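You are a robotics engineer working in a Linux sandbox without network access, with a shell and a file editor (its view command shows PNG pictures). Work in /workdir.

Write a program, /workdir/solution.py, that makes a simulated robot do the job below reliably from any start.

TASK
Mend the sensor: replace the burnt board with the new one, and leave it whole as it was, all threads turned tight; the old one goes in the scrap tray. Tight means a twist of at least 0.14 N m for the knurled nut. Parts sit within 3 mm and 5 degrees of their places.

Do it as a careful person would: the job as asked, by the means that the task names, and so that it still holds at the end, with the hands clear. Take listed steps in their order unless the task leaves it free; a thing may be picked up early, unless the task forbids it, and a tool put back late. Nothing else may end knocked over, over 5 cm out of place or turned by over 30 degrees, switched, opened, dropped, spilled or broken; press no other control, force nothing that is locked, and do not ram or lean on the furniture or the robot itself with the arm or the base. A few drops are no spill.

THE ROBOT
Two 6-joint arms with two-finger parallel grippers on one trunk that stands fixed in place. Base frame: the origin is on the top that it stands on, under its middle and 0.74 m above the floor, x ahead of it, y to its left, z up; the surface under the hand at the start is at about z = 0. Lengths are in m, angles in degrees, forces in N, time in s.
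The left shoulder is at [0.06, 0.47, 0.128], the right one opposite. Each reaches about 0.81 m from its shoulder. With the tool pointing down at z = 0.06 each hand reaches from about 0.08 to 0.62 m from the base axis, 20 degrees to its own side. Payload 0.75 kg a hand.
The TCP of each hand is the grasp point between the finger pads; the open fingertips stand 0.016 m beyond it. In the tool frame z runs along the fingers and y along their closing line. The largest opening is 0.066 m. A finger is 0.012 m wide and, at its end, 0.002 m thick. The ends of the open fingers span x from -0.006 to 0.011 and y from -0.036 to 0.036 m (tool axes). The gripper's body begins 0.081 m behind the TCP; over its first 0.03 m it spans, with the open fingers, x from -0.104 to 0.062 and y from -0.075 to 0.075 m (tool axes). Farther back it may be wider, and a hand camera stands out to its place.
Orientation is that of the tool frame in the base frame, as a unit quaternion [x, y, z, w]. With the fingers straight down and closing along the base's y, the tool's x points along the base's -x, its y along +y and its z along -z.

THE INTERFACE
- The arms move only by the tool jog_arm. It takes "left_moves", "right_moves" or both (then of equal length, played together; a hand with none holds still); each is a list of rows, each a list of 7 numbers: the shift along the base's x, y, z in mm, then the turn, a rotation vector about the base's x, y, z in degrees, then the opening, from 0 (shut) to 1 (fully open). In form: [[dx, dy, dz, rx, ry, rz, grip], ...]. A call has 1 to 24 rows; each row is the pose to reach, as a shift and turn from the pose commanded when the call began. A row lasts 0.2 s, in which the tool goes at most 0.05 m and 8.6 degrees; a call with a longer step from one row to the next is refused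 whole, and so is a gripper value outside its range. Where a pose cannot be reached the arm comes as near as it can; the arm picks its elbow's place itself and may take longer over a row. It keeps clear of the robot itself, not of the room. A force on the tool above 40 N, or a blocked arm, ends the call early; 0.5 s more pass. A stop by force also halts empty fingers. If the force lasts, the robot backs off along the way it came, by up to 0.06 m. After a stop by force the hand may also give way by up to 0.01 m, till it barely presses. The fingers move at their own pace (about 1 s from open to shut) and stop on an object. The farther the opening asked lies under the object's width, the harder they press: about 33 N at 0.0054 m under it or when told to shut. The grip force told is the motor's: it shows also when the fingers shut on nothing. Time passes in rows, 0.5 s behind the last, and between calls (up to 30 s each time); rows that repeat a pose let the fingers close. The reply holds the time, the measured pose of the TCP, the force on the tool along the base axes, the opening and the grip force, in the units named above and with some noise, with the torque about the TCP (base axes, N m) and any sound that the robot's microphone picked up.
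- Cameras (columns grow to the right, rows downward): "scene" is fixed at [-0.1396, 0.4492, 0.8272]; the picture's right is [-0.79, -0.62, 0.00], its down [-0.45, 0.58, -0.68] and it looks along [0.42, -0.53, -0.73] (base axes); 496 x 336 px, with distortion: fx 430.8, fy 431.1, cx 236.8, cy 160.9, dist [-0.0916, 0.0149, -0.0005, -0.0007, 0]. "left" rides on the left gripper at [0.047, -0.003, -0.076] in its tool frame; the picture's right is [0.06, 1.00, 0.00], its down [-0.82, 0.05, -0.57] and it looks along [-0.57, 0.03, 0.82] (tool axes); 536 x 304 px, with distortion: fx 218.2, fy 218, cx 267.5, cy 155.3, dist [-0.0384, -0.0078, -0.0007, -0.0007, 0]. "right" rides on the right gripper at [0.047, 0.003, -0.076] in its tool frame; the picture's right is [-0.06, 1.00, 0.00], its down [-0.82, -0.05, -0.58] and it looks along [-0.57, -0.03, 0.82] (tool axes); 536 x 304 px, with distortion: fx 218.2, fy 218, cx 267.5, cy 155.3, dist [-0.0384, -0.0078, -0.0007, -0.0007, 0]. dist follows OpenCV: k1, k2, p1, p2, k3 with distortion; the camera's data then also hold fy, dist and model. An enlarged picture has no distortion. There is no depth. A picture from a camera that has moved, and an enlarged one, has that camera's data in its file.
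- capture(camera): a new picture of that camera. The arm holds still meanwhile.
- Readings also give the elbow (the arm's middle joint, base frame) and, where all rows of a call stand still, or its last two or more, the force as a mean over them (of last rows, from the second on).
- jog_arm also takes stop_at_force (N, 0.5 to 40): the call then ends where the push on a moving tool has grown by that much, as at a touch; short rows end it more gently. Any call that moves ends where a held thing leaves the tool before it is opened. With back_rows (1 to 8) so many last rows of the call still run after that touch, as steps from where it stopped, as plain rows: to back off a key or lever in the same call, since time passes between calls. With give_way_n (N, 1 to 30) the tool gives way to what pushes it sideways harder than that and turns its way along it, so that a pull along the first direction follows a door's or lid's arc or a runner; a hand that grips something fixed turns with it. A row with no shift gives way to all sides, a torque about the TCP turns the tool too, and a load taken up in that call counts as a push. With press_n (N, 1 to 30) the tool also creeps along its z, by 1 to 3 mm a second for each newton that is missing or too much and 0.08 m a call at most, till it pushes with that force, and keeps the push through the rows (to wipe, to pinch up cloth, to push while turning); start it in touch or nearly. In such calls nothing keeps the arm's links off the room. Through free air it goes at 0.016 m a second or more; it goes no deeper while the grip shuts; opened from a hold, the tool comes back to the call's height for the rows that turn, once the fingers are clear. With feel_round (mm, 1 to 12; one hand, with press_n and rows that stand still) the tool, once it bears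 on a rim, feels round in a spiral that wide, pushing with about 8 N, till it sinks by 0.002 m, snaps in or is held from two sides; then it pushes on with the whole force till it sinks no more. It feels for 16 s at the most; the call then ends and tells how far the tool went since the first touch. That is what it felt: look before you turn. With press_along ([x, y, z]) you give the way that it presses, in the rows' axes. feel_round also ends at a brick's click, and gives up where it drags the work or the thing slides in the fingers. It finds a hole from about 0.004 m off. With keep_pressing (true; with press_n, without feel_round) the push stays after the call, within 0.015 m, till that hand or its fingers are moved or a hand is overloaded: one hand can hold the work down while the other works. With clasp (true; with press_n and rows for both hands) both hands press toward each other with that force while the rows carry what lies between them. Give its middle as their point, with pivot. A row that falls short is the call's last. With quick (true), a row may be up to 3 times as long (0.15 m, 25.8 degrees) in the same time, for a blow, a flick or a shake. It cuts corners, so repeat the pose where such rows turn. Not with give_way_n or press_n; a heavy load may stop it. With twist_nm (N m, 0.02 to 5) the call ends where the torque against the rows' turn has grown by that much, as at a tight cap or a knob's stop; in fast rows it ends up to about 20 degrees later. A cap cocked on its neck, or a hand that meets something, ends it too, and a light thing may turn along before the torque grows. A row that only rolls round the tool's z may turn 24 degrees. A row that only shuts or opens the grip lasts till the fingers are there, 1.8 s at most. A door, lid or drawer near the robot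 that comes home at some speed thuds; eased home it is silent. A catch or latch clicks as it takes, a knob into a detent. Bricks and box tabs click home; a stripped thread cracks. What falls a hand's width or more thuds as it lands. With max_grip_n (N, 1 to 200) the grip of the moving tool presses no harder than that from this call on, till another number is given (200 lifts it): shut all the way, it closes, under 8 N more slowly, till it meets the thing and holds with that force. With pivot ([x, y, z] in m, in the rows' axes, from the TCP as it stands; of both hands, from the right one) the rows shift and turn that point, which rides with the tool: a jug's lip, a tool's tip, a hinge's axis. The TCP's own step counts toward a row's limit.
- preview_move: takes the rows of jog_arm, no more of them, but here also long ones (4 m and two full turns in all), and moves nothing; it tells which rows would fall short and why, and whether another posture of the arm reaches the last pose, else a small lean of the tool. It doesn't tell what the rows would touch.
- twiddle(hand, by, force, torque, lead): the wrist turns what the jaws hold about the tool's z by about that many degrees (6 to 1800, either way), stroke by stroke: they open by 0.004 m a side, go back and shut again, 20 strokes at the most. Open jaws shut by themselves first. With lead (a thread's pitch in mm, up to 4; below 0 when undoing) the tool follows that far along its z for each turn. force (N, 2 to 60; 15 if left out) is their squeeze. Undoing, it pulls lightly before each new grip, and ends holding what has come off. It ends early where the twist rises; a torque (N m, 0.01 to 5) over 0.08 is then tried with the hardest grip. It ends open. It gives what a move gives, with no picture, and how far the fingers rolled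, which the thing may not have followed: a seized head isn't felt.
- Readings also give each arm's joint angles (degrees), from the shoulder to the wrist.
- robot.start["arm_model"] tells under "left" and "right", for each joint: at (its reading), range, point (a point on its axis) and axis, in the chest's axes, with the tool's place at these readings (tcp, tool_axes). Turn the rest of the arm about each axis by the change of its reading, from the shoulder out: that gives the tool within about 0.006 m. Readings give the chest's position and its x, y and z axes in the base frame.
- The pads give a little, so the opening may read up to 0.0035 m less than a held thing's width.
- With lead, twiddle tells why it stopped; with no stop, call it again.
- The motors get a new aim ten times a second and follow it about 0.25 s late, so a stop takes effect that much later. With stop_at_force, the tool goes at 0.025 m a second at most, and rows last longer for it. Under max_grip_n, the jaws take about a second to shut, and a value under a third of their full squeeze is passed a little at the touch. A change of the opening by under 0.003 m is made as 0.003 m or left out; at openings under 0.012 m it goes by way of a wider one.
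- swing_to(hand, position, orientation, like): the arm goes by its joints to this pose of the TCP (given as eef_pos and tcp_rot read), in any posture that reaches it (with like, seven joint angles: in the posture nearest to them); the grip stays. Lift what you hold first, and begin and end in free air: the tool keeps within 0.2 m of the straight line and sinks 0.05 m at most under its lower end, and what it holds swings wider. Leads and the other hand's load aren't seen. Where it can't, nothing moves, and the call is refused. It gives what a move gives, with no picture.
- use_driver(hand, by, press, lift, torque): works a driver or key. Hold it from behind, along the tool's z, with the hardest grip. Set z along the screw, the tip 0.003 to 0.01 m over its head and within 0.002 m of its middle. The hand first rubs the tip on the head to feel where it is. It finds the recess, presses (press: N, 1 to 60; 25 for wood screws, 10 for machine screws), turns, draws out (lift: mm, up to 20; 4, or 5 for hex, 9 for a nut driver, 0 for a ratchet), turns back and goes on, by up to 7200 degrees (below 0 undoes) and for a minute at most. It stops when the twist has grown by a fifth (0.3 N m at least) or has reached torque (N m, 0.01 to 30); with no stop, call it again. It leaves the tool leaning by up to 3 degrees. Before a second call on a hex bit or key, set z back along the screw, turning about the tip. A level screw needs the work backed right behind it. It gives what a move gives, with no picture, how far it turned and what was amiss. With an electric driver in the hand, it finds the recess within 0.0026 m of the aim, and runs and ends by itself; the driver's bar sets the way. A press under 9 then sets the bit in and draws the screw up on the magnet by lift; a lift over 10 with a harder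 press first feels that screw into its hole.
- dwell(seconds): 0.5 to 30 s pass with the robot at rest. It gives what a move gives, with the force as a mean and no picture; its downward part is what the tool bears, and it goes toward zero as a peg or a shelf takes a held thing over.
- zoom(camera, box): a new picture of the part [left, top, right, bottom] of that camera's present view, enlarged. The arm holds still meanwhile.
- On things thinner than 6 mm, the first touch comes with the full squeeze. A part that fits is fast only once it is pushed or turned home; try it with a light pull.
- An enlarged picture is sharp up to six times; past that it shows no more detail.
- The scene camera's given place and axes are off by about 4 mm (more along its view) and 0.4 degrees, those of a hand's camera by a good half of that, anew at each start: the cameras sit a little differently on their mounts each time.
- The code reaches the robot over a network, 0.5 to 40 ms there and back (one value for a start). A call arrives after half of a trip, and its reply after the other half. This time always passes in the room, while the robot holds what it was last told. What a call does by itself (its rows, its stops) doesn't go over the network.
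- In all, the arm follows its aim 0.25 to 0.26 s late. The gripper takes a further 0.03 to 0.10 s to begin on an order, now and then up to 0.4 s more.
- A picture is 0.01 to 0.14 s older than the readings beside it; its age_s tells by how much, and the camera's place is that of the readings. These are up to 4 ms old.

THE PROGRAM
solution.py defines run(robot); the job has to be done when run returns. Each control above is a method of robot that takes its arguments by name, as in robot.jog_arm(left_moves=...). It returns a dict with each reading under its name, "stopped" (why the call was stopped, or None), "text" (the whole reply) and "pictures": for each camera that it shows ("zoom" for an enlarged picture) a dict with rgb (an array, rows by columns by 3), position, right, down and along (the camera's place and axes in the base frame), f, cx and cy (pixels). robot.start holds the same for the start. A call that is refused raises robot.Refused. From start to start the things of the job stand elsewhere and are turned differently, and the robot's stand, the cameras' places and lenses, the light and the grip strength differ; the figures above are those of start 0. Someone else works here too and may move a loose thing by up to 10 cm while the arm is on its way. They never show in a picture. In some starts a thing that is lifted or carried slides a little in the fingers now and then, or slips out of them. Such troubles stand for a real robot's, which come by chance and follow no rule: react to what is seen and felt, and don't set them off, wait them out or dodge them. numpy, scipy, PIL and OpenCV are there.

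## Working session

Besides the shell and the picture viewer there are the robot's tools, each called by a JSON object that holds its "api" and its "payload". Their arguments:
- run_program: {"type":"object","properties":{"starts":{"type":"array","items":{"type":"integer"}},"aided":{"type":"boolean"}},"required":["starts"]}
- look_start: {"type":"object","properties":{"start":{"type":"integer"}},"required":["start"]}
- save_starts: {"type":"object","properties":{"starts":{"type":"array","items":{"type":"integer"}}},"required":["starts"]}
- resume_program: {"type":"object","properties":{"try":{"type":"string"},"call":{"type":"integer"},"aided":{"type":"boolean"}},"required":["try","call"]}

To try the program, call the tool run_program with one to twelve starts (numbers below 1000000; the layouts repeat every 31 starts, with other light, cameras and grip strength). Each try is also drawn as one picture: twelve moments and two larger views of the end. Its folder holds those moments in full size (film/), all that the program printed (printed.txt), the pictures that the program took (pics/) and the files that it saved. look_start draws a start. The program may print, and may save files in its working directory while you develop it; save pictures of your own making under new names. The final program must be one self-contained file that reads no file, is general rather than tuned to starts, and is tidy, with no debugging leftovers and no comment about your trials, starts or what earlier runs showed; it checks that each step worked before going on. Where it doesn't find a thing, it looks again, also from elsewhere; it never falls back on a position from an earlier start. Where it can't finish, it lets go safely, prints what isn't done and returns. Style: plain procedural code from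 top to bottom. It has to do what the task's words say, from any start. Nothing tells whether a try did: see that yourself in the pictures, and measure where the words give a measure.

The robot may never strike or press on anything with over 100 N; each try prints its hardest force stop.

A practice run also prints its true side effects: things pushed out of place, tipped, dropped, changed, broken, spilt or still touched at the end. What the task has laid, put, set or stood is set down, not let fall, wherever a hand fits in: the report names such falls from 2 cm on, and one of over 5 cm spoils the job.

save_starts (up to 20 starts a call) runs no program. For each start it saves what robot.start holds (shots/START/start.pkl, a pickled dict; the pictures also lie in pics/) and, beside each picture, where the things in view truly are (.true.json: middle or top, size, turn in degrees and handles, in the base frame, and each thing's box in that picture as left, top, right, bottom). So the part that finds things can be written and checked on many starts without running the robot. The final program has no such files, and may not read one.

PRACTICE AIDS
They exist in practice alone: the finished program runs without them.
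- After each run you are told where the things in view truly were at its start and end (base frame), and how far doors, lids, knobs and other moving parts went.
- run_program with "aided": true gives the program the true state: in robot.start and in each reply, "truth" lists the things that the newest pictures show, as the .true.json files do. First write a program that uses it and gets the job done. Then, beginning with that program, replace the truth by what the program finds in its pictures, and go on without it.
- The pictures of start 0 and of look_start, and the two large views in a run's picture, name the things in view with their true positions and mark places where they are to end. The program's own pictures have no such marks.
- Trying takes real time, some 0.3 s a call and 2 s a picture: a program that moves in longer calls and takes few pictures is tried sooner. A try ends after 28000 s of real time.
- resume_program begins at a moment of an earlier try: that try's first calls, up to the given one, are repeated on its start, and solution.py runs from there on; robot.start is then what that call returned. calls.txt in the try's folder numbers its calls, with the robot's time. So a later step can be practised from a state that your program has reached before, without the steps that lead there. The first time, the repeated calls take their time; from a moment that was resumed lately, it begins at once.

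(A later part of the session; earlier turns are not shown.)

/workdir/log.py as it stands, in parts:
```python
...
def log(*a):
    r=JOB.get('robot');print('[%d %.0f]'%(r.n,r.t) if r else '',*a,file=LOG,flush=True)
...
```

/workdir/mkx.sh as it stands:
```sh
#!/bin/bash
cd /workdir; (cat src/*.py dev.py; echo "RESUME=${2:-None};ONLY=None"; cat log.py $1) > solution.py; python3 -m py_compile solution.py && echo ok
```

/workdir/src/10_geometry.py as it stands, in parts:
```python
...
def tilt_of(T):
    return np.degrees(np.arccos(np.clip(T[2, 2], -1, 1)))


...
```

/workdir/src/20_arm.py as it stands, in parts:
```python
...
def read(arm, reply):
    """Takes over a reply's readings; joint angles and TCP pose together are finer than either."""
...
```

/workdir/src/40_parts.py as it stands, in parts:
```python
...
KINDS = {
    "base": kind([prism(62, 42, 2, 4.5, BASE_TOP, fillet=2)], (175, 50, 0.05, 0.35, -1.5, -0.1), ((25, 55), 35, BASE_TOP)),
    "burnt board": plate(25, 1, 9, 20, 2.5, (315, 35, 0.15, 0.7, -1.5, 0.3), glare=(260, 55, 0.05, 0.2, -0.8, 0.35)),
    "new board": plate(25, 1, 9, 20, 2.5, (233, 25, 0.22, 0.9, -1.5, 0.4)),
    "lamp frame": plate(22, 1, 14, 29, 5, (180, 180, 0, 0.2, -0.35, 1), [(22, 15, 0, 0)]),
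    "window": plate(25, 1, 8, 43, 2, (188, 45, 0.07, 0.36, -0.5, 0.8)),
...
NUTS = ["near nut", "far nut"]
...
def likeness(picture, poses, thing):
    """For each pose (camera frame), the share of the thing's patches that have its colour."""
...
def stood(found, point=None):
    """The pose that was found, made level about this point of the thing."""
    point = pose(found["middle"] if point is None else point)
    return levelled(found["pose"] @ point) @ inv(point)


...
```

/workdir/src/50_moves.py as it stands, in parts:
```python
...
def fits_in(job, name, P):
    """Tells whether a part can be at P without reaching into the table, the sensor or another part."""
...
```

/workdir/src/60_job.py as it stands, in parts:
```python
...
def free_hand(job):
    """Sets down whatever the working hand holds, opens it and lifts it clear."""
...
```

```bash
cd /workdir && cat src/50_moves.py
```

```text
# ---------------------------------------------------------------- getting about

CLEAR = 105.0  # fingertips at this height pass over the sensor, also with a load
REACH = 540.0  # from a shoulder, with the fingers down
STATIONS = [(250, 150), (300, 90), (230, 280)]  # where the hands look round, each on its own side


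def hand_at(P, x=0.0, y=0.0, z=0.0):
    """The tool's pose with its fingertips at this point of the frame P."""
    return P @ flat(x, y, z + TIP) @ DOWN


def to_shoulder(arm, T):
    return arm["points"][0, :2] - T[:2, 3]


def reaches(arm, T):
    return norm(to_shoulder(arm, T)) <= REACH


def radial(arm, T):
    """The level frame at T whose x points to the arm's shoulder."""
    x, y = to_shoulder(arm, T)
    return flat(*T[:3, 3], np.degrees(np.arctan2(y, x)))


def facing(arm, T):
    """T or T turned by half a turn: the one that suits the wrist and keeps the gripper's body off the trunk."""
    def merit(U):
        return U[:3, 0] @ radial(arm, U)[:3, 0] + min(0, norm(apply(U, (-100, 0, 0))[:2]) - 85) / 15

    return max((T, T @ flat(0, 0, 0, 180)), key=merit)


def within_reach(arm, goal):
    """The goal, drawn toward the shoulder and turned a little if need be."""
    for back in range(0, 200, 10):
        for turn in (0, 20, -20):
            T = pose(back * radial(arm, goal)[:3, 0]) @ goal @ flat(0, 0, 0, turn)
            if joints_for(arm, T) is not None:
                return T
    raise Trouble("a place is out of the %s arm's reach" % arm["side"])


def travel(arm, goal, opening=None):
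    """Goes to the goal; unless that is close by, at a height that clears everything."""
    here = tool(arm)
    way = gap(here, goal)
    stations = [(goal, opening)]
    if norm(way[:2]) > 45 or abs(way[5]) > 15:
        stations = [(within_reach(arm, raised(T, CLEAR + TIP - T[2, 3])), fingers)
                    for T, fingers in ((here, None), (goal, opening)) if T[2, 3] < CLEAR + TIP - 6] + stations
    for station, fingers in stations:
        if go(arm, station, opening=fingers):
            raise Trouble("the %s arm was stopped on its way" % arm["side"])


def rest(arm):
    if not arm["resting"]:
        travel(arm, with_wrist(arm, hand_at(flat(300, 1.02 * arm["points"][0, 1]), z=265), 0), OPENING)
        arm["resting"] = True


def use(job, arm):
    """Makes this the working arm, with the other one out of its way."""
    for other in job["arms"]:
        if other is not arm:
            rest(other)
    arm["resting"] = False
    job["arm"] = arm
    return arm


def arm_for(job, *names):
    """The arm that reaches the first of these things and, if one does, the others too; gauged on first use."""
    def cost(arm):
        far = [norm(to_shoulder(arm, job["places"][name])) for name in names if name in job["places"]]
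        return max(far[0], REACH), max(far) > REACH, max(far) - 40 * (arm is job["arm"])

    arm = use(job, min(job["arms"], key=cost))
    if not arm["views"]:
        learn_arm(job, arm, names[0])
    return arm


# ---------------------------------------------------------------- looking

def forms(job, name):
    """What the thing may look like: the sensor with and without the part that is in doubt."""
    if name != "sensor":
        return [KINDS[name]]
    doubt = job["doubt"]
    return [sensor_kind(job["on"])] + ([sensor_kind({**job["on"], doubt: KINDS[doubt]["seat"]})] if doubt else [])


def seat_of(job, name):
    """The pose of a part or nut on the sensor."""
    return job["places"]["sensor"] @ flat(KINDS[name]["x"], 0, job["on"].get(name, KINDS[name]["seat"]))


def in_tray(job, P):
    return np.all(abs(apply(inv(job["places"]["scrap tray"]), P[:3, 3])[:2]) < (40, 28))


def ground(job, name, P):
    """The height of what the thing stands on at P."""
    return TRAY_FLOOR if name != "scrap tray" and in_tray(job, P) else 0.0


def lies_flat(job, name, P):
    return tilt_of(P) < 5 and abs(P[2, 3] - ground(job, name, P)) < 6


def look_round(arm, x, y):
    """Whole pictures to all sides from high above this place."""
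    station = within_reach(arm, hand_at(radial(arm, flat(np.clip(x, 220, 330), y)), z=255))
    travel(arm, with_wrist(arm, station, -135), OPENING)
    pictures = []
    for turn in (0, 90, 90, 90):
        roll(arm, turn, OPENING)
        arm["aligned"] = arm["aligned"] or find_mount(arm)
        pictures.append(overview(arm))
    return pictures


def fits_in(job, name, P):
    """Tells whether a part can be at P without reaching into the table, the sensor or another part."""
    (a, b), thick = KINDS[name]["half"], KINDS[name]["top"]
    points = apply(P, [(i * a, j * b, thick / 2) for i in (-0.85, -0.4, 0, 0.4, 0.85) for j in (-0.7, 0, 0.7)])
    others = [(job["places"]["sensor"], KINDS["base"])]
    for part in PARTS:
        if part != name and (part in job["on"] or part in job["places"]):
            others.append((seat_of(job, part) if part in job["on"] else job["places"][part], KINDS[part]))
    for T, thing in others:
        x, y, z = apply(inv(T), points).T
        if np.any((box_distance(x, y, *thing["half"]) < 0) & (z < thing["top"])):
            return False
    return points[:, 2].min() > -3


def distinct(job, name, found):
    """The best of these (score, pose) that lie apart, each turned the way nearest to the thing's last pose."""
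    places = []
    for score, P in sorted(found, key=lambda c: -c[0]):
        if score > 0.44 and P[0, 3] < 450 and all(norm(gap(P, other)[:2]) > 45 for other in places):
            turned = abs(wrap(yaw_of(P) - yaw_of(job["places"].get(name, P)))) > 90
            places.append(P @ flat(0, 0, 0, 180 * turned))
    return places[:3]


def best_places(job, name, pictures):
    """The likeliest places of the thing on the table in these pictures."""
    others = [P for other, P in job["places"].items() if other not in (name, "sensor", "scrap tray", *job["on"])]
    found = [c for picture in pictures for form in forms(job, name) for c in candidates(picture, form)]
    return distinct(job, name, [c for c in found if all(norm(gap(c[1], other)[:2]) > 15 for other in others)])


def note_places(job, names, pictures):
    for name in names:
        for P in best_places(job, name, pictures)[:1]:
            job["places"][name] = P


def survey(job, names):
    """Looks round with both hands, each time from other stations, and notes where the named things seem to be."""
    x, y = STATIONS[job["surveys"] % len(STATIONS)]
    job["surveys"] += 1
    note_places(job, names, [picture for arm in job["arms"]
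                             for picture in look_round(use(job, arm), x, y * np.sign(arm["points"][0, 1]))])


def examine(job, arm, name, P, spread):
    """An enlarged picture of the thing near P, and the best fit of it."""
    shapes = forms(job, name)
    picture = take(arm, corners(P, shapes[0], 6 + 2 * spread[0]))
    return picture, max((fit(picture, P, form, spread) for form in shapes), key=lambda found: found["score"])


def confirm(job, arm, name, P, close):
    """Looks at the thing from above, then from close by. Returns its pose and the last picture, or None."""
    thing, floor, rough = forms(job, name)[0], ground(job, name, P), not arm["views"]
    P, top = levelled(P, floor), box_of(thing)[2]
    views = [(32, max(top + 50, 110), (7, 7, 7, 3, 3, 3) if rough else (6, 6, 2.5, 1.2, 1.2, 4)),
             (20, max(top + 14, 50), (1.5, 1.5, 1.5, 0.8, 0.8, 1))]
    least = 0.5
    for back, height, spread in views[:1 + close]:
        frame_ = radial(arm, P) if name in NUTS else facing(arm, P)
        travel(arm, within_reach(arm, hand_at(frame_, back, 0, height)), OPENING)
        picture, found = examine(job, arm, name, P, spread)
        if (found["score"] < least or tilt_of(found["pose"]) > (11 if rough else 5)
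                or abs(found["pose"][2, 3] - floor) > (25 if rough else 6)):
            return None
        P, least = stood(found), max(least, 0.75 * min(found["score"], 0.9))
    return P, picture


def confirm_askew(job, arm, name, P):
    """Likewise for a part that has fallen onto something, and may lie high or lean; two views have to agree."""
    lean = 0.2 if name in NUTS else 1
    for back, height, spread in ((40, 140, (5, 5, 7, 5 * lean, 5 * lean, 4)), (0, CLEAR, (2, 2, 3, 3 * lean, 3 * lean, 1.5))):
        frame_ = radial(arm, P) if name in NUTS else facing(arm, levelled(P))
        travel(arm, within_reach(arm, hand_at(frame_, back, 0, max(height - P[2, 3], height - 55))), OPENING)
        picture, found = examine(job, arm, name, P, spread)
        change, P = norm(gap(P, found["pose"])), found["pose"]
        if found["score"] < 0.6 or not fits_in(job, name, P):
            return None
    return (P if tilt_of(P) > 4 and name not in NUTS else stood(found), picture) if change < 8 else None


def view_stud(job, arm, name, rise=2):
    """A picture from close above a nut's stud, and the sensor as it shows there."""
    picture = take(arm, corners(seat_of(job, name), NUT, 0))
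    return picture, fit(picture, job["places"]["sensor"], sensor_kind(job["on"]), (2.5, 2.5, rise, 0.8, 0.8, 2))


def watch_nut(job, arm, name):
    """From close above, notes anew where the sensor stands and how high the nut is. Tells whether the nut is seen."""
    picture, found = view_stud(job, arm, name)
    if found["score"] < 0.55 or tilt_of(found["pose"]) > 4:
        raise Trouble("the sensor no longer stands where it did")
    stud = found["pose"] @ flat(KINDS[name]["x"], 0)
    job["places"]["sensor"] = stood(found, (KINDS[name]["x"], 0, STUD_TOP))
    nut = fit(picture, stud @ flat(0, 0, job["on"].get(name, NUT_SEAT + 3)), NUT, (0.15, 0.15, 2.5, 0.1, 0.1, 1))
    if nut["score"] < 0.65:  # a loose nut has play on its stud
        nut = max(nut, fit(picture, stud @ flat(0, 0, NUT_LOOSE), NUT, (0.9, 0.9, 1, 0.5, 0.5, 1)),
                  key=lambda found: found["score"])
    height = (inv(stud) @ nut["pose"])[2, 3]
    seen = nut["score"] > 0.5 and NUT_SEAT - 2 < height < NUT_LOOSE + 4
    if seen:
        job["on"][name] = height
    return seen


def settle_doubt(job, arm, picture):
    """Makes out whether the part in doubt is on the sensor: a plate from this picture, a nut from closer by."""
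    name, seat = job["doubt"], seat_of(job, job["doubt"])
    if name in NUTS:
        travel(arm, hand_at(levelled(pose(seat[:3, 3]) @ flat(0, 0, 0, yaw_of(tool(arm))), 0), z=96))
        watch_nut(job, arm, name)
    else:
        found = fit(picture, seat, KINDS[name], (0.5, 0.5, 1.5, 1, 1, 1))
        sensor = inv(picture["pose"]) @ job["places"]["sensor"]
        beneath, itself = (likeness(picture, sensor[None], form)[0] for form in forms(job, "sensor"))
        if found["score"] > 0.55 and norm(gap(seat, found["pose"])[:3]) < 3.5 and itself > beneath - 0.4:
            job["on"][name] = KINDS[name]["seat"]
    job["doubt"] = None


def guesses(job, arm, name):
    """Places to look for the thing: where it was, then round about, then all round, and last on top of things."""
    last = job["places"][name]
    yield last
    travel(arm, within_reach(arm, hand_at(radial(arm, levelled(last, 0)), 70, 0, 200)), OPENING)
    pictures = [overview(arm)]
    yield from best_places(job, name, pictures)
    pictures += look_round(arm, *last[:2, 3])
    yield from best_places(job, name, pictures[1:])
    if name in PARTS:
        yield from distinct(job, name, [c for picture in pictures for c in
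                                        candidates(picture, KINDS[name], last, lambda P: fits_in(job, name, P))])


def locate(job, arm, name, close=True):
    """Finds the thing afresh; failing that, looks from everywhere for the next try. The hand stays above it."""
    for guess in guesses(job, arm, name):
        if norm(to_shoulder(arm, guess)) > REACH + 25:
            continue
        askew = name in PARTS and not lies_flat(job, name, guess)
        result = confirm_askew(job, arm, name, guess) if askew else confirm(job, arm, name, guess, close)
        if result:
            job["places"][name], job["seen by"][name] = result[0], arm["side"]
            if name == "sensor" and job["doubt"]:
                settle_doubt(job, arm, result[1])
            return job["places"][name]
    survey(job, [name])
    raise Trouble("the %s is not where it was" % name)


def learn_arm(job, arm, name):
    """Finds the offsets of the arm's joints from several views of one thing."""
    P = locate(job, arm, name, close=False)
    low = 0.7 * (STUD_TOP - box_of(forms(job, name)[0])[2])
    spread = (5, 5, 7, 3, 3, 3)
    for turn, lean, back, height in ((0, 0, 35, 125), (0, 0, 45, 185), (40, 0, 45, 135), (-40, 0, 45, 135),
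                                     (0, -20, 25, 135), (0, 0, 25, 108)):
        view = facing(arm, P) @ flat(0, 0, 0, turn) @ flat(back, 0, height - low + TIP) @ pose(turn=(0, lean, 0)) @ DOWN
        go(arm, within_reach(arm, view))
        picture, found = examine(job, arm, name, P, spread)
        if found["score"] > 0.5:
            P, spread = levelled(calibrate(arm, picture, found), 0), (3, 3, 3, 1.5, 1.5, 1.5)
    if len(arm["views"]) < 4:
        arm["views"], arm["offset"] = [], np.zeros(6)
        raise Trouble("the %s arm could not get its bearings" % arm["side"])
    job["places"][name], job["seen by"][name] = P, None


def glance(job, arm, name):
    """Past the held thing, from one side or the other, makes sure that the sensor or tray stands where it was seen."""
    P, thing = job["places"][name], forms(job, name)[0]
    views = [hand_at(facing(arm, P), 20, y, CLEAR + 10) for y in (100, -100)]
    for view in sorted(views, key=lambda T: abs(T[0, 3] - 240)):
        if 110 < view[0, 3] < 390:
            travel(arm, within_reach(arm, view))
            found = fit(take(arm, corners(P, thing, 10)), P, thing, (2, 2, 1.5, 0.8, 0.8, 1.5))
            if found["score"] > 0.52 and norm(gap(P, stood(found))[:2]) < (4.5 if name == "sensor" else 12):
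                return
    raise Trouble("the %s no longer stands where it did" % name)


def free_spot(job, arms, name):
    """A place for the thing on bare table, near the sensor, that these arms can reach."""
    taken = np.full(GRID.shape[:2], 999.0)
    for other, P in job["places"].items():
        if other != name and other not in job["on"]:
            local = apply(inv(P), GRID)
            half = (72, 52) if other == "sensor" else KINDS[other]["half"]
            taken = np.minimum(taken, box_distance(local[..., 0], local[..., 1], *half))
    blots = ndimage.label(~job["bare"], np.ones((3, 3)))[0]
    strange = ((blots > 0) & (np.bincount(blots.ravel())[blots] > 6) & (taken > 20)) | (norm(GRID, axis=-1) < 60)
    open_ = 5 * ndimage.distance_transform_edt(~np.pad(strange, 1, constant_values=True))[1:-1, 1:-1]
    regions = ndimage.label(open_ > 22)[0]
    open_ = open_ * (regions == np.bincount(regions[regions > 0]).argmax())
    room = np.minimum(open_, taken)

    def at(values, points):
        return ndimage.map_coordinates(values, ((points - GRID[0, 0, :2]) / 5).T[::-1], order=1)

    cells = GRID[::2, ::2, :2].reshape(-1, 2)
    for arm in arms:
        far = norm(cells - arm["points"][0, :2], axis=1)
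        cells = cells[(far > 230) & (far < REACH - (8 if len(arms) > 1 else 30)) & (cells[:, 0] >= 90)]
    detour = norm(cells - job["places"]["sensor"][:2, 3], axis=1)
    for other in job["arms"]:  # the strip where one hand can pass a board to the other is kept free
        if len(arms) == 1 and other is not arms[0] and not reaches(other, job["places"]["sensor"]):
            detour += 4 * np.maximum(0, REACH + 50 - norm(cells - other["points"][0, :2], axis=1))
    toward = arms[0]["points"][0, :2] - cells
    length, width = (0, 42) if name in NUTS else (27, 52)
    best = (np.inf, None)
    for turn in range(-60, 61, 15):
        yaws = np.arctan2(toward[:, 1], toward[:, 0]) + np.radians(turn)
        along = np.c_[np.cos(yaws), np.sin(yaws)]
        lack = np.maximum(width - np.min([at(room, cells + k * length * along) for k in (-1, 0, 1)], 0), 0)
        for x, y, need in [(0, 50, 30), (0, -50, 30), (-55, 0, 62), (55, 0, 55)][:2 + len(arms)]:  # the gripper's body
            lack = np.maximum(lack, 0.7 * (need - at(open_, cells + x * along + y * along[:, ::-1] * (-1, 1))))
        cost = detour + 0.7 * abs(turn) + 25 * lack
        k = cost.argmin()
        if cost[k] < best[0] and lack[k] < 18:
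            best = (cost[k], flat(*cells[k], 0, np.degrees(yaws[k])))
    if best[1] is None:
        raise Trouble("there is no room on the table for the %s" % name)
    return best[1]
```

```bash
cd /workdir && cat src/60_job.py src/90_run.py; cat dev.py log.py
```

```text
# ---------------------------------------------------------------- handling

GRIP = 30.0  # N
GRIPS = [(22, 3, 0), (9, 3, 0), (11, 24, 60), (11, -20, -60)]  # spare opening; place along a plate; turn about a nut
NUT_OPENING = 32.0
NUT_LEVEL = 74.5  # the fingertips' height when they turn a nut: on its side, but above the gel
STROKE = 165.0  # the wrist rolls between minus and plus this
TIGHT = 0.28  # N m as read, which leaves the required 0.14 a margin for the wrist's friction


def come_down(arm, goal, opening):
    """Lowers the open fingers round a thing."""
    travel(arm, goal @ flat(0, 0, -22), opening)
    settle(arm, goal @ flat(0, 0, -18), 1.5, 4, 1.5, 4)
    blocked = go(arm, goal, 7, free=False) or gap(goal, tool(arm))[2] > 4.5 and arm["force"][2] > 9
    if not blocked:
        settle(arm, goal, 1.0, 1.0, 1.2, 5)
    if blocked or gap(goal, tool(arm))[2] > 3.5:
        raise Trouble("the fingers met something on their way down")
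    relax(arm)


def shut_on(arm, name):
    set_fingers(arm, 0, max_grip_n=GRIP)
    if not -4 < arm["width"] - 2 * KINDS[name]["half"][1] < 2:
        raise Trouble("the fingers did not get the %s" % name)


def hold(job, arm, name, P):
    """Notes that the thing at P is now in the fingers, which centre it."""
    grasp = inv(tool(arm)) @ P
    grasp[1, 3] = 0
    arm["held"] = dict(name=name, width=arm["width"], grasp=grasp, cover=KINDS[name]["shape"])
    job["on"].pop(name, None)
    job.update(fallen=None, misses=0)


def pick(job, arm, name, P):
    """Takes the thing up from P; after a miss, with another of the GRIPS."""
    thing, (spare, along, turn) = KINDS[name], GRIPS[job["misses"] % len(GRIPS)]
    job["misses"] += 1
    if name in NUTS:
        P, along = P @ flat(0, 0, 0, yaw_of(radial(arm, P)) - yaw_of(P) + turn), 0
    else:
        P = facing(arm, P)
    come_down(arm, hand_at(P, along, 0, thing["depth"]), min(OPENING, 2 * thing["half"][1] + spare))
    shut_on(arm, name)
    hold(job, arm, name, P)
    go(arm, raised(tool(arm), 15 if lies_flat(job, name, P) else max(15, STUD_TOP + 6 - P[2, 3])), 6, free=False)


def measure_grasp(arm):
    """Sees how the thing sits in the fingers. Tells whether that could be made out."""
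    held = arm["held"]
    thing, guess = KINDS[held["name"]], tool(arm) @ held["grasp"]
    picture = dict(take(arm, corners(guess, thing, 6)), of_held=True)
    for spread in ((1.5, 0.7, 1.5, 1.5, 2.5, 1.5), (5, 1, 4, 2, 10, 2)):
        found = fit(picture, guess, thing, spread)
        if found["score"] > (0.35 if held["name"] in NUTS else 0.6):
            held["grasp"] = inv(tool(arm)) @ found["pose"]
            return True
    return False


def load_to(arm, P):
    """The tool's pose that brings the held thing to P."""
    return P @ inv(arm["held"]["grasp"])


def let_go(job, arm):
    held, arm["held"] = arm["held"], None
    job["places"][held["name"]] = levelled(tool(arm) @ held["grasp"])
    relax(arm)
    set_fingers(arm, min(OPENING, arm["width"] + 10))
    go(arm, raised(tool(arm), 30), 10)


def set_down(job, arm, P):
    """Lowers the held thing till it stands at P, and lets go."""
    travel(arm, load_to(arm, raised(P, 40)))
    measure_grasp(arm)
    go(arm, load_to(arm, raised(P, 12)), 12)
    stopped = go(arm, load_to(arm, raised(P, -1.5)), 4, free=False)
    if stopped or gap(load_to(arm, P), tool(arm))[2] > 5:
        job["bare"] &= norm(GRID[..., :2] - P[:2, 3], axis=-1) > 40
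        raise Trouble("the %s met something where it was to be set down" % arm["held"]["name"])
    let_go(job, arm)


def put_on_studs(job, arm):
    """Threads the held part onto both studs, or the held nut onto its stud, and sets it down there."""
    name = arm["held"]["name"]
    glance(job, arm, "sensor")
    seat = seat_of(job, name)
    seat = levelled(pose(seat[:3, 3] - job["places"]["sensor"][:3, 3]) @ facing(arm, job["places"]["sensor"]))
    clear = STUD_TOP - KINDS[name]["seat"]
    for dx, dy in ((0, 0), (0, 0), (1.2, 0), (-1.2, 0), (0, 1.2), (0, -1.2)):
        aim = seat @ flat(dx, dy)
        travel(arm, load_to(arm, raised(aim, clear + 14)))
        if not measure_grasp(arm):
            raise Trouble("it can't be seen how the %s sits in the fingers" % name)
        entry = load_to(arm, raised(aim, clear))
        go(arm, swung_up(arm, entry, 5), 5)
        settle(arm, swung_up(arm, entry, 4), 0.6, 1.5, 1.2, 8)
        swing_down(arm, entry[2, 3] - 7)
        measure_grasp(arm)
        now = tool(arm) @ arm["held"]["grasp"]
        if gap(aim, now)[2] < clear - 3 and tilt_of(now) < 6:
            go(arm, load_to(arm, raised(aim, -5)), 5, free=False)
            if gap(load_to(arm, aim), tool(arm))[2] < 4.5:
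                job["doubt"] = name
                return let_go(job, arm)
        go(arm, raised(tool(arm), gap(tool(arm), entry)[2] + 10), 5, free=False)
    raise Trouble("the %s does not go onto the studs" % name)


# ---------------------------------------------------------------- the nuts

def at_nut(job, arm, name, angle):
    """The tool's pose for turning the nut, with the wrist at this roll."""
    level = NUT_LEVEL + np.clip(job["on"][name] - NUT_SEAT, 0, NUT_LOOSE - NUT_SEAT) / 2
    return with_wrist(arm, hand_at(job["places"]["sensor"], KINDS[name]["x"], 0, level), angle)


def grip_nut(job, arm, name, angle):
    """Rolls the wrist to this angle, clear of the gel, then centres on the nut as it is seen and grips it."""
    goal = at_nut(job, arm, name, angle)
    afar = norm(gap(tool(arm), goal)[:3]) > 9
    if not afar:
        set_fingers(arm, NUT_OPENING)
    travel(arm, with_wrist(arm, raised(goal, 22 if afar else 12), wrist(arm)), NUT_OPENING)
    roll(arm, angle - wrist(arm), NUT_OPENING)
    if afar:
        watch_nut(job, arm, name)
        come_down(arm, at_nut(job, arm, name, angle), NUT_OPENING)
    else:
        go(arm, goal, 6)
    for allowed in (1.1, 1.1, 1.6, 2.5):
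        watch_nut(job, arm, name)
        goal = at_nut(job, arm, name, angle)
        settle(arm, goal, 0.8, 1.3, 1.3, 8)
        shut_on(arm, name)
        if norm(gap(tool(arm), goal)[:2]) < allowed:
            return
        relax(arm)
        set_fingers(arm, NUT_OPENING)
    raise Trouble("the fingers do not come to the middle of the %s" % name)


def pull_off(job, arm, name):
    """Pulls lightly on the gripped nut. If it rises and the sensor stays, takes it off; else gives way again."""
    before, seat, height = tool(arm), seat_of(job, name), job["on"][name]
    hold(job, arm, name, before @ DOWN @ flat(0, 0, seat[2, 3] - height + NUT_LOOSE - before[2, 3]))
    for aim in (9, 12):
        if gap(before, tool(arm))[2] < 6:
            go(arm, raised(before, aim), 4, free=False)
    found = view_stud(job, arm, name, 4)[1]
    risen = gap(seat, found["pose"] @ flat(KINDS[name]["x"], 0, height))[2]
    if found["score"] > 0.5 and risen < min(3.5, gap(before, tool(arm))[2] - 3):
        go(arm, raised(before, 22), 5, free=False)
        return True
    arm["held"], job["on"][name] = None, height
    go(arm, before, 4, free=False)
    relax(arm)
    return False


def unscrew(job, arm, name):
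    """Turns the nut back, stroke by stroke, till it comes off its stud."""
    for _ in range(14):
        grip_nut(job, arm, name, -STROKE)
        bear_down(arm, 1)
        if roll(arm, 2 * STROKE, 0):
            raise Trouble("the hand was stopped in turning the %s" % name)
        relax(arm)
        job["on"][name] += STROKE / 180
        if job["on"][name] > NUT_LOOSE and pull_off(job, arm, name):
            return
    raise Trouble("the %s does not come off" % name)


def twist(arm):
    return abs(arm["reply"][arm["side"] + "_torque"][2])


def seated(job, arm, name):
    """Tells whether the nut is down on the bezel, by two views from opposite sides, whose errors cancel."""
    heights = []
    for turn in (0, -180 * np.copysign(1, wrist(arm))):
        roll(arm, turn, NUT_OPENING)
        if watch_nut(job, arm, name):
            heights.append(job["on"][name])
    return len(heights) > 0 and np.mean(heights) < NUT_SEAT + 2


def tighten(job, name):
    """Turns the nut down till the wrist reads the twist TIGHT, and sees that it then sits on the bezel."""
    arm = arm_for(job, "sensor")
    if job["seen by"].get("sensor") != arm["side"]:
        locate(job, arm, "sensor")
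    tight = False
    for _ in range(14):
        grip_nut(job, arm, name, STROKE)
        left = job["on"][name] - NUT_SEAT
        bear_down(arm, 5)
        if name in job["tightened"] or roll(arm, -2 * STROKE, 0, 23 if left > 2 else 12, twist_nm=0.1):
            bear_down(arm, 5)
            for _ in range(12):
                tight = tight or wrist(arm) > -STROKE - 2 and not roll(arm, -4, 0) and twist(arm) >= TIGHT
        job["tightened"].discard(name)
        relax(arm)
        job["on"][name] = max(job["on"][name] - STROKE / 180, NUT_SEAT)
        if tight:
            break
    set_fingers(arm, NUT_OPENING)
    go(arm, raised(tool(arm), 14), 7)
    if not (tight and seated(job, arm, name)):
        raise Trouble("the %s is not down and tight" % name)
    job["tightened"].add(name)
    return True


# ---------------------------------------------------------------- the job

def lies_in(job, name, goal):
    P = job["places"][name]
    return lies_flat(job, name, P) and goal == ("scrap tray" if in_tray(job, P) else "table")


def advance(job, name, goal):
    """Carries the thing one stage toward the goal: table, sensor or scrap tray. True once it is seen to be there."""
    if job["doubt"]:
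        locate(job, arm_for(job, "sensor"), "sensor")
    source = "sensor" if name in job["on"] else name
    if job["fallen"] != name:
        if source == goal:
            return True
        if source == name and lies_in(job, name, goal):
            locate(job, arm_for(job, name), name, close=False)
            return lies_in(job, name, goal)
    arm = arm_for(job, source, goal)
    direct = goal != "table" and reaches(arm, job["places"][goal])
    if direct and job["seen by"].get(goal) != arm["side"]:
        locate(job, arm, goal)
    P = locate(job, arm, source)
    if not direct:
        chart(job, overview(arm))
        spot = free_spot(job, [arm] + [other for other in job["arms"] if other is not arm and goal != "table"], name)
    if source == "sensor" and name in NUTS:
        unscrew(job, arm, name)
    else:
        pick(job, arm, name, seat_of(job, name) if source == "sensor" else P)
    if not direct:
        set_down(job, arm, spot)
    elif goal == "sensor":
        put_on_studs(job, arm)
    else:
        glance(job, arm, goal)
        set_down(job, arm, raised(facing(arm, job["places"][goal]), TRAY_FLOOR))
    return False


def free_hand(job):
    """Sets down whatever the working hand holds, opens it and lifts it clear."""
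    arm = job["arm"]
    relax(arm)
    if arm["held"]:
        name = arm["held"]["name"]
        go(arm, within_reach(arm, raised(tool(arm), max(5, CLEAR + TIP - tool(arm)[2, 3]))), 6, free=False)
        set_down(job, arm, free_spot(job, [arm], name))
    elif tool(arm)[2, 3] < CLEAR + TIP:
        set_fingers(arm, min(OPENING, arm["width"] + 10))
        go(arm, within_reach(arm, raised(tool(arm), CLEAR + TIP - tool(arm)[2, 3])), 10)


def persist(job, name, step, *details):
    """Repeats a step on a thing till it tells that it is done; after a mishap it starts from what is seen."""
    mishaps = 0
    while mishaps < 7:
        try:
            if mishaps:
                free_hand(job)
            for _ in range(5):
                if step(job, name, *details):
                    return
            raise Trouble("the %s does not get there" % name)
        except (Trouble, job["robot"].Refused) as trouble:
            print("Trying again:", trouble)
            mishaps += 1
            arm = job["arm"]
            job["seen by"].clear()
            job["fallen"] = name if isinstance(trouble, Slip) else None
            if name in PARTS:
                if isinstance(trouble, Slip) or name not in job["places"]:
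                    job["places"][name] = levelled(tool(arm) @ DOWN, 0)
                if reaches(arm, job["places"]["sensor"]):
                    job["on"].pop(name, None)
                    job["doubt"] = name
    raise Trouble("too many mishaps")


def get_bearings(job, _):
    """Finds sensor, new board and tray, and maps the bare table round the sensor."""
    wanted = ("sensor", "new board", "scrap tray")
    survey(job, wanted)
    for name in wanted:
        if name not in job["places"]:
            raise Trouble("the %s is not to be seen" % name)
    for picture in look_round(arm_for(job, "sensor"), *job["places"]["sensor"][:2, 3]):
        chart(job, picture)
    return True


def fasten(job, name):
    """Brings the nut onto its stud, if it is not there, and turns it tight."""
    return advance(job, name, "sensor") and tighten(job, name)


def new_job(robot):
    arms = [new_arm(robot, side) for side in ("left", "right")]
    on = {name: KINDS[name]["seat"] for name in ["burnt board"] + COVER} | dict.fromkeys(NUTS, NUT_SEAT)
    return {"robot": robot, "arms": arms, "arm": arms[0], "on": on, "doubt": None, "places": {}, "seen by": {},
            "bare": np.zeros(GRID.shape[:2], bool), "surveys": 0, "misses": 0, "fallen": None, "tightened": set()}


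STEPS = ([("find the things", "things", get_bearings)]
         + [("take the %s off" % name, name, advance, "table") for name in NUTS + COVER[::-1]]
         + [("put the burnt board in the scrap tray", "burnt board", advance, "scrap tray")]
         + [("put the %s on" % name, name, advance, "sensor") for name in ["new board"] + COVER]
         + [("screw the %s on" % name, name, fasten) for name in NUTS]
         + [("check that the %s has stayed tight" % NUTS[0], NUTS[0], fasten)])


def run(robot):
    job = new_job(robot)
    done = 0
    try:
        for _, name, step, *details in STEPS:
            persist(job, name, step, *details)
            done += 1
        print("The sensor is mended, both nuts are tight and the burnt board is in the scrap tray.")
    except Trouble as trouble:
        print("Stopped (%s). Not done: %s." % (trouble, "; ".join(step[0] for step in STEPS[done:])))
    for _ in range(3):
        try:
            free_hand(job)
            for arm in job["arms"]:
                rest(arm)
            return
        except (Trouble, robot.Refused) as trouble:
            print("In clearing the hands:", trouble)


import pickle,time
np.set_printoptions(precision=2,suppress=True,linewidth=220)
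class Rec:
    def __init__(s,r):
        s.r=r;s.start=r.start;s.Refused=r.Refused;s.n=0;s.t=0;s.f=open('rec.pkl','wb');s.truth=r.start.get('truth');s.dump('start',{},r.start)
    def dump(s,name,kw,rep):
        if isinstance(rep,dict):
            rep=dict(rep);rep['pictures']={k:dict(v,rgb=cv2.imencode('.png',v['rgb'])[1]) for k,v in rep.get('pictures',{}).items()}
        pickle.dump((name,kw,rep),s.f);s.f.flush()
    def __getattr__(s,name):
        def call(**kw):
            s.n+=1
            try: rep=getattr(s.r,name)(**kw)
            except s.Refused as e:
                s.dump(name,kw,str(e));raise
            s.dump(name,kw,rep)
            if rep.get('truth'): s.truth=rep['truth']
            s.t=rep.get('time_s',s.t)
            return rep
        return call
def show(arm,tag='',goal=None):
    T=tool(arm);r=arm['reply'];h=arm['side']
    print('[%d]'%arm['robot'].n,tag,'t%.0f'%r['time_s'],T[:3,3].round(1) if goal is None else gap(goal,T).round(1),'sl',slack(arm).round(1),'F',arm['force'].round(),'Tz',r[h+'_torque'][2],'w%.1f'%arm['width'],r[h+'_gripper_force'],r['stopped'] or '')
def extra(arm):
    print('   ',[l for l in arm['reply']['text'].split('\n') if not l.startswith(('left','right','chest','time_s'))])
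def truth(robot,*names):
    print('    true',*[(t['name'].split()[-1],[round(1000*c) for c in t['centre']],t['yaw'],t['tilt']) for t in robot.truth if t['name'] in names])
def keep(name,*things):
    pickle.dump([{k:v for k,v in t.items() if k!='robot'} if isinstance(t,dict) else t for t in things],open(name+'.pkl','wb'))
def restore(robot,path):
    things=pickle.load(open('/workdir/runs/'+path+'.pkl','rb'))
    for t in things:
        if isinstance(t,dict) and 'side' in t: t['robot']=robot
    return things

LOG=open('log.txt','w');JOB={}
def log(*a):
    r=JOB.get('robot');print('[%d %.0f]'%(r.n,r.t) if r else '',*a,file=LOG,flush=True)
def f1(v): return '('+' '.join('%.1f'%x for x in v)+')'
TN={'sensor':'sensor base','new board':'board','window':'acrylic window','bezel':'sensor bezel','near nut':'knurled nut','far nut':'knurled nut'}
def tru(name):
    return [(round(1000*t['centre'][0]),round(1000*t['centre'][1]),round(1000*t['foot_top_z'][0]),t['yaw'],t['tilt']) for t in (JOB['robot'].truth or []) if t['name']==TN.get(name,name)]
def wrapf(name,after=None,before=None):
    f=globals()[name]
    def g(*a,**k):
        if before: before(*a,**k)
        r=f(*a,**k)
        if after: after(r,*a,**k)
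        return r
    globals()[name]=g
def st(arm): return 'F%s Tz%.2f w%.1f %s'%(f1(arm['force']),arm['reply'][arm['side']+'_torque'][2],arm['width'],(arm['reply']['stopped'] or '')[:90])
QUIET=[0];PROBE=False
def rec_after(r,picture,guess,thing,spread):
    if not QUIET[0]: log('   rec %.2f n%d'%(r['score'],r['points']),f1(gap(np.eye(4),inv(guess)@r['pose'])),'tilt %.1f'%tilt_of(r['pose']))
wrapf('fit',rec_after)
wrapf('watch_nut',lambda r,job,arm,name:log(' watch',name,r,'%.1f'%job['on'].get(name,0),f1([*job['places']['sensor'][:3,3],yaw_of(job['places']['sensor'])]),tru('sensor'),[t[2] for t in tru(name)]))
wrapf('glance',lambda r,job,arm,name:log(' glanced',name))
wrapf('pull_off',lambda r,job,arm,name:log(' pulled',r))
def q_on(*a,**k): QUIET[0]=1
def q_off(r,*a,**k):
    QUIET[0]=0
    if r: log('   cand',[('%.2f'%s,f1(P[:2,3])) for s,P in r])
wrapf('candidates',q_off,q_on)
wrapf('locate',lambda r,job,arm,name,**k:log(' located',arm['side'],name,f1([*r[:3,3],yaw_of(r)]),tru(name),{n:round(z,1) for n,z in job['on'].items() if 'nut' in n} if name=='sensor' else '',len(job['on'])))
def go_after(r,arm,goal,step=35,opening=None,free=True,**k):
    e=gap(goal,tool(arm))
    if not free or r or norm(e[:3])>6: log('  go z%.0f'%(goal[2,3]-TIP),f1(e),st(arm))
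wrapf('go',go_after)
wrapf('settle',lambda r,arm,goal,*a,**k:log('  settle',r,f1(gap(goal,tool(arm)))) if (len(a)<4 or a[3]>0) else None)
wrapf('roll',lambda r,arm,angle,opening,*a,**k:log('  roll %d'%angle,'wr%.0f sl%.1f'%(wrist(arm),slack(arm)[5]),f1(tool(arm)[:3,3]),st(arm)) if opening==0 or r else None)
wrapf('shut_on',lambda r,arm,name:log('  shut',name,f1(tool(arm)[:3,3]),st(arm)))
wrapf('measure_grasp',lambda r,arm:log('  grasp',r,f1(gap(np.eye(4),DOWN@arm['held']['grasp'])),tru(arm['held']['name']),tru('sensor')))
wrapf('free_spot',lambda r,job,arms,name:log(' spot',name,f1([*r[:2,3],yaw_of(r)])))
wrapf('learn_arm',lambda r,job,arm,name:log(' learned',arm['side'],name,f1(arm['offset']),f1(job['places'][name][:3,3]),tru(name)))
wrapf('find_mount',lambda r,arm:log(' mount',r))
def save(job,name,step,*d):
    JOB.update(job);k=[s[1:] for s in STEPS[JOB.get('k',0):]].index((name,step,*d))+JOB.get('k',0);JOB['k']=k+1
    log('STEP',k,STEPS[k][0])
    if PROBE and STEPS[k][0]=='take the bezel off':
        for n in NUTS:
            job['doubt']=n;log('PROBE');locate(job,job['arm'],'sensor');job['on'].pop(n,None)
    arms=[{a:v for a,v in arm.items() if a!='robot'} for arm in job['arms']]
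    pickle.dump((k,dict(job,robot=None,arms=arms,arm=[a is job['arm'] for a in job['arms']].index(True))),open('job%d_%d.pkl'%(k,job['robot'].n),'wb'))
wrapf('persist',None,save)
_print=print
def print(*a,**k):
    if 'file' not in k: log('PRINT',*a)
    _print(*a,**k)
_run=run
def run(robot):
    robot=Rec(robot)
    if RESUME:
        k,job=pickle.load(open('/workdir/runs/'+RESUME,'rb'));job['robot']=robot
        for a in job['arms']: a['robot']=robot
        job['arm']=job['arms'][job['arm']];job.setdefault('misses',0);job.setdefault('fallen',None);globals()['new_job']=lambda r:job;del STEPS[:k]
    if ONLY: STEPS[:]=[STEPS[k] for k in ONLY]
    _run(robot);log('END')
wrapf('swing_down',lambda r,arm,d:log('  swing %.1f'%d,f1(tool(arm)[:3,3]),st(arm)),lambda arm,d:log('  from',f1(tool(arm)[:3,3])))
wrapf('confirm_askew',lambda r,job,arm,name,P:log(' askew',name,r and f1([*r[0][:3,3],*turn_of(inv(levelled(r[0]))@r[0])[:2]]),tru(name)))
```

```bash
cd /workdir && cat t14.py; echo ------; cat exp5.py; echo ------; cat exp6.py; echo -----; cat t15.py; ls runs | tail -30
```

```text
from lib import *
import sys,time
D=[d for r in sys.argv[1:] for d in pickle.load(open('runs/%s/drops.pkl'%r,'rb'))]
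moved={}
for d in D:
    t=d['truth'];print('==',d['name'],[round(1000*c) for c in t['centre']],t['yaw'],t['tilt']);th=KINDS[d['name']];n=d['name']
    job=dict(places={k:v for k,v in d['places'].items() if k in('sensor','new board',n)},on=d['on'])
    for key in('far','whole'):
        t0=time.time();C=candidates(d[key],th,d['places'][n],lambda P:fits_in(job,n,P))
        print(key,'%.1fs'%(time.time()-t0),[('%.2f'%s,apply(P,(0,0,th['top']/2)).round().tolist(),round(tilt_of(P))) for s,P in C[:4]])
        if C:
            l=0.2 if 'nut' in n else 1
            f=fit(d['near'],C[0][1],th,(5,5,7,5*l,5*l,4));g=fit(d['second'],f['pose'],th,(2,2,3,3*l,3*l,1.5))
            print('     near %.2f'%f['score'],apply(f['pose'],(0,0,th['top']/2)).round(),round(tilt_of(f['pose'])),'second %.2f'%g['score'],gap(f['pose'],g['pose']).round(1),'like',likeness(d['second'],g['seen'][None],th),fits_in(job,n,g['pose']))
------
def drops(job,plan):
    for name,target in plan:
        state={}
        def dropper(job,name):
            if not state:
                state[1]=1
                source='sensor' if name in job['on'] else name
                arm=arm_for(job,source);P=locate(job,arm,source)
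                pick(job,arm,name,seat_of(job,name) if source=='sensor' else P)
                over,dx,dy,yaw,z=target
                T=facing(arm,levelled(job['places'][over],0)@flat(dx,dy,z,yaw))
                travel(arm,within_reach(arm,load_to(arm,T)));arm['held']=None;set_fingers(arm,OPENING)
                t=[t for t in arm['robot'].capture(camera='scene')['truth'] if t['name']==TN.get(name,name)]
                log('DROP',name,target,[([round(1000*c) for c in t['centre']],t['yaw'],t['tilt']) for t in t])
                raise Slip('dropped')
            return advance(job,name,'table')
        try: _persist(job,name,dropper);log('RECOVERED')
        except Trouble as e: log('LOST',name);free_hand(job)
_persist=persist.__closure__[[c.cell_contents.__name__ if callable(c.cell_contents) else '' for c in persist.__closure__].index('persist')].cell_contents
def run(robot):
    robot=Rec(robot)
    k,job=pickle.load(open('/workdir/runs/'+RESUME,'rb'));job['robot']=robot
    for a in job['arms']: a['robot']=robot
    job['arm']=job['arms'][job['arm']];job.update(misses=0,fallen=None);JOB.update(job)
    rng=np.random.default_rng(SEED);plan=[]
    for i in range(COUNT):
        name=NAMES[i%len(NAMES)]
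        if rng.random()<0.7: t=('sensor',rng.normal()*15,rng.choice([-1,1])*rng.uniform(3,60),rng.normal()*20,100)
        else: t=(rng.choice([n for n in job['places'] if n not in(name,'sensor','scrap tray')+tuple(NUTS) and n not in job['on'] and reaches(job['arm'],job['places'][n])]),rng.normal()*25,rng.normal()*25,rng.uniform(-90,90),100)
        plan.append((name,tuple(round(float(v)) if not isinstance(v,str) else str(v) for v in t)))
    drops(job,plan)
------
def run(robot):
    robot=Rec(robot)
    k,job=pickle.load(open('/workdir/runs/'+RESUME,'rb'));job['robot']=robot
    for a in job['arms']: a['robot']=robot
    job['arm']=job['arms'][job['arm']];job.update(misses=0,fallen=None);JOB.update(job);out=[]
    def true(name,near):
        T=[t for t in robot.capture(camera='scene')['truth']+robot.capture(camera=job['arm']['side'])['truth'] if t['name']==TN.get(name,name)]
        return min(T,key=lambda t:norm(np.array(t['centre'][:2])*1000-near)) if T else None
    for name,(over,dx,dy,yaw) in PLAN:
        try:
            source='sensor' if name in job['on'] else name
            arm=arm_for(job,source);P=locate(job,arm,source)
            pick(job,arm,name,seat_of(job,name) if source=='sensor' else P)
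            T=facing(arm,levelled(job['places'][over],0)@flat(dx,dy,100,yaw))
            travel(arm,within_reach(arm,load_to(arm,T)));arm['held']=None;set_fingers(arm,OPENING);set_fingers(arm,OPENING)
            last=job['places'][name]=levelled(tool(arm)@DOWN,0)
            travel(arm,within_reach(arm,hand_at(radial(arm,last),70,0,200)),OPENING);far=overview(arm)
            t=true(name,last[:2,3]);log('DROP',name,t and ([round(1000*c) for c in t['centre']],t['yaw'],t['tilt']))
            P=flat(*np.array(t['centre'][:2])*1000+(6,-5),15,t['yaw']+5)
            travel(arm,within_reach(arm,hand_at(facing(arm,levelled(P,0)),32,0,135)),OPENING)
            whole=overview(arm);near=take(arm,corners(P,KINDS[name],35))
            travel(arm,within_reach(arm,hand_at(facing(arm,levelled(P,0)),10,0,CLEAR)),OPENING)
            second=take(arm,corners(P,KINDS[name],20))
            out.append(dict(name=name,truth=t,far=far,whole=whole,near=near,second=second,places=dict(job['places']),on=dict(job['on'])))
            pickle.dump(out,open('drops.pkl','wb'))
        except Trouble as e: log('FAIL',e);return
-----
from lib import *
import sys
TN={'acrylic window':'window','lamp frame':'lamp frame','sensor base':'base'}
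for run in sorted(glob.glob('runs/022_*'))+['runs/021_start1','runs/021_start5']:
    run=run[5:]
    try: job=job_of(run,8)
    except IndexError: continue
    first=int(glob.glob('runs/%s/job8_*'%run)[0].split('_')[-1][:-4])
    job,P=pics_of(run,8);out={}
    for k,p in P.items():
        if k<first or p['table'] is None or p['width']<60: continue
        for t in p['truth'] or []:
            name=TN.get(t['name'])
            if name in('window','lamp frame') and t['foot_top_z'][0]<0.003 and t['tilt']<2:
                T=inv(p['pose'])@flat(*job['places'][name][:2,3],0,yaw_of(job['places'][name])) if name in job['places'] else None
                if T is None or norm(job['places'][name][:2,3]-1000*np.array(t['centre'][:2]))>15: continue
                pts=apply(T,[(x,y,KINDS[name]['top']) for x in(-29,29) for y in(-10,10)]);px=project(p,pts);ok=inside(p,px,3)&~behind_hand(p,pts)&(pts[:,2]>0)
                if ok.sum()>=3 and k<first+80: out.setdefault(name,[]).append(np.median(sample(colours(p),px[None])[0][ok],0))
    print(run,*['%s n%d %s..%s'%(n,len(v),np.min(np.array(v)%(360,9,1e9)-(0,0,0),0)[:2].round(2),np.max(np.array(v)%(360,9,1e9),0)[:2].round(2))+' b%.2f..%.2f'%(min(x[2] for x in v),max(x[2] for x in v)) for n,v in sorted(out.items())])
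020_start13
020_start4
021_start0
021_start1
021_start13
021_start16
021_start23
021_start26
021_start29
021_start3
021_start5
021_start7
022_start0
022_start13
022_start16
022_start17
022_start2
022_start20
022_start22
022_start23
022_start25
022_start29
022_start7
022_start9
023_start7
024_start7
025_start7
026_start17
027_start17
028_start17
```

```bash
cd /workdir && python3 - <<'E'
p='src/50_moves.py';s=open(p).read()
old='''        if found["score"] < 0.6 or not fits_in(job, name, P):
            return None
    return (P if tilt_of(P) > 4 and name not in NUTS else stood(found), picture) if change < 8 else None
'''
new='''        if found["score"] < 0.6 or not fits_in(job, name, P):
            return None
    if change > 8 or tilt_of(P) > 48 or likeness(picture, found["seen"][None], KINDS[name])[0] < 0.7:
        return None
    return P if tilt_of(P) > 4 and name not in NUTS else stood(found), picture
'''
assert old in s
open(p,'w').write(s.replace(old,new))
p='exp5.py';s=open(p).read()
s=s.replace("except Trouble as e: log('LOST',name);free_hand(job)","except (Trouble,Abort) as e: log('LOST',name);return")
s=s.replace("def drops(job,plan):","""class Abort(Exception): pass
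_survey=survey
def survey(job,names): raise Abort()
def drops(job,plan):""")
open(p,'w').write(s)
E
cat runs/026_start17/log.txt | grep -E "DROP|RECOV|LOST" | head; ls runs/022_start17 runs/022_start13
```

```text
[17 395] DROP window ('sensor', 12, -57, 18, 100) [([170, 121, 15], -153.0, 27)]
[226 780] LOST window
[244 813] DROP gel carrier ('sensor', -8, -26, 7, 100) [([352, 90, 17], -51.0, 20)]
[466 1195] LOST gel carrier
[483 1226] DROP bezel ('sensor', 0, 22, -3, 100) [([409, 119, 13], -90.0, 20)]
[705 1604] LOST bezel
[948 2042] LOST near nut
[1217 2549] LOST window
[1448 2942] LOST gel carrier
[1683 3349] LOST bezel
runs/022_start13:
calls.txt
film
film.png
job0_0.pkl
job10_480.pkl
job11_528.pkl
job12_561.pkl
job13_607.pkl
job14_708.pkl
job15_853.pkl
job1_47.pkl
job2_145.pkl
job3_242.pkl
job4_266.pkl
job5_288.pkl
job6_311.pkl
job7_334.pkl
job8_368.pkl
job9_439.pkl
log.txt
pics
printed.txt
rec.pkl
solution.py

runs/022_start17:
calls.txt
film
film.png
job0_0.pkl
job10_435.pkl
job11_479.pkl
job12_505.pkl
job13_537.pkl
job14_646.pkl
job15_753.pkl
job1_49.pkl
job2_130.pkl
job3_211.pkl
job4_233.pkl
job5_256.pkl
job6_279.pkl
job7_301.pkl
job8_371.pkl
job9_406.pkl
log.txt
pics
printed.txt
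rec.pkl
solution.py
```

```bash
cd /workdir && (echo "SEED=1;COUNT=6;NAMES=['window','gel carrier','bezel']"; cat exp5.py) > tmp/e.py && ./mkx.sh tmp/e.py "'022_start17/job6_279.pkl'"
```

```text
ok
```

{"api": "resume_program", "payload": {"try": "022_start17", "call": 279, "aided": true}}

```text
start 17: the program ran to its end; ended at 438 s after 41 calls; force stops 0; side effects: none; picture: runs/029_start17/film.png
truly, at the start (base frame, m): sensor base middle [0.133, 0.17, 0.041], turned -154.0 degrees; board middle [0.333, 0.27, 0.008], turned -102.0 degrees; lamp frame middle [0.133, 0.17, 0.036], turned -154.0 degrees; acrylic window middle [0.133, 0.17, 0.047], turned -154.0 degrees; gel carrier middle [0.133, 0.17, 0.06], turned -154.0 degrees; sensor bezel middle [0.133, 0.17, 0.063], turned -154.0 degrees; knurled nut middle [0.168, 0.186, 0.073], turned -154.0 degrees; knurled nut middle [0.099, 0.153, 0.073], turned -154.0 degrees; burnt board middle [0.133, 0.17, 0.028], turned -154.0 degrees; scrap top [0.325, -0.137, 0.004], turned -95.0 degrees; backdrop cloth middle [0.324, 0.508, 0.02], its own corners [[0.223, 0.583, 0.005], [0.269, 0.487, 0.001], [0.374, 0.417, 0.001], [0.364, 0.628, 0.001]], 28% lying open; touch sensor leaflet middle [0.548, 0.166, 0.133], turned -89.0 degrees; scrap tray middle [0.325, -0.137, 0.013], turned -95.0 degrees
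truly, at the end (base frame, m): sensor base middle [0.133, 0.17, 0.041], turned -154.0 degrees; board middle [0.333, 0.27, 0.008], turned -102.0 degrees; lamp frame middle [0.134, 0.169, 0.036], turned -154.0 degrees; acrylic window middle [0.176, 0.122, 0.015], turned -154.0 degrees; gel carrier middle [0.289, 0.132, 0.01], turned -56.0 degrees; sensor bezel middle [0.211, 0.292, 0.004], turned -35.0 degrees; knurled nut middle [0.212, 0.101, 0.007], turned 165.0 degrees; knurled nut middle [0.239, 0.212, 0.007], turned -157.0 degrees; burnt board middle [0.134, 0.17, 0.028], turned -154.0 degrees; scrap top [0.325, -0.137, 0.004], turned -95.0 degrees; touch sensor leaflet middle [0.548, 0.166, 0.133], turned -89.0 degrees; backdrop cloth middle [0.324, 0.508, 0.02], its own corners [[0.223, 0.583, 0.005], [0.269, 0.487, 0.001], [0.374, 0.417, 0.001], [0.364, 0.628, 0.001]], 28% lying open; scrap tray middle [0.325, -0.137, 0.013], turned -95.0 degrees
Trying again: dropped
```

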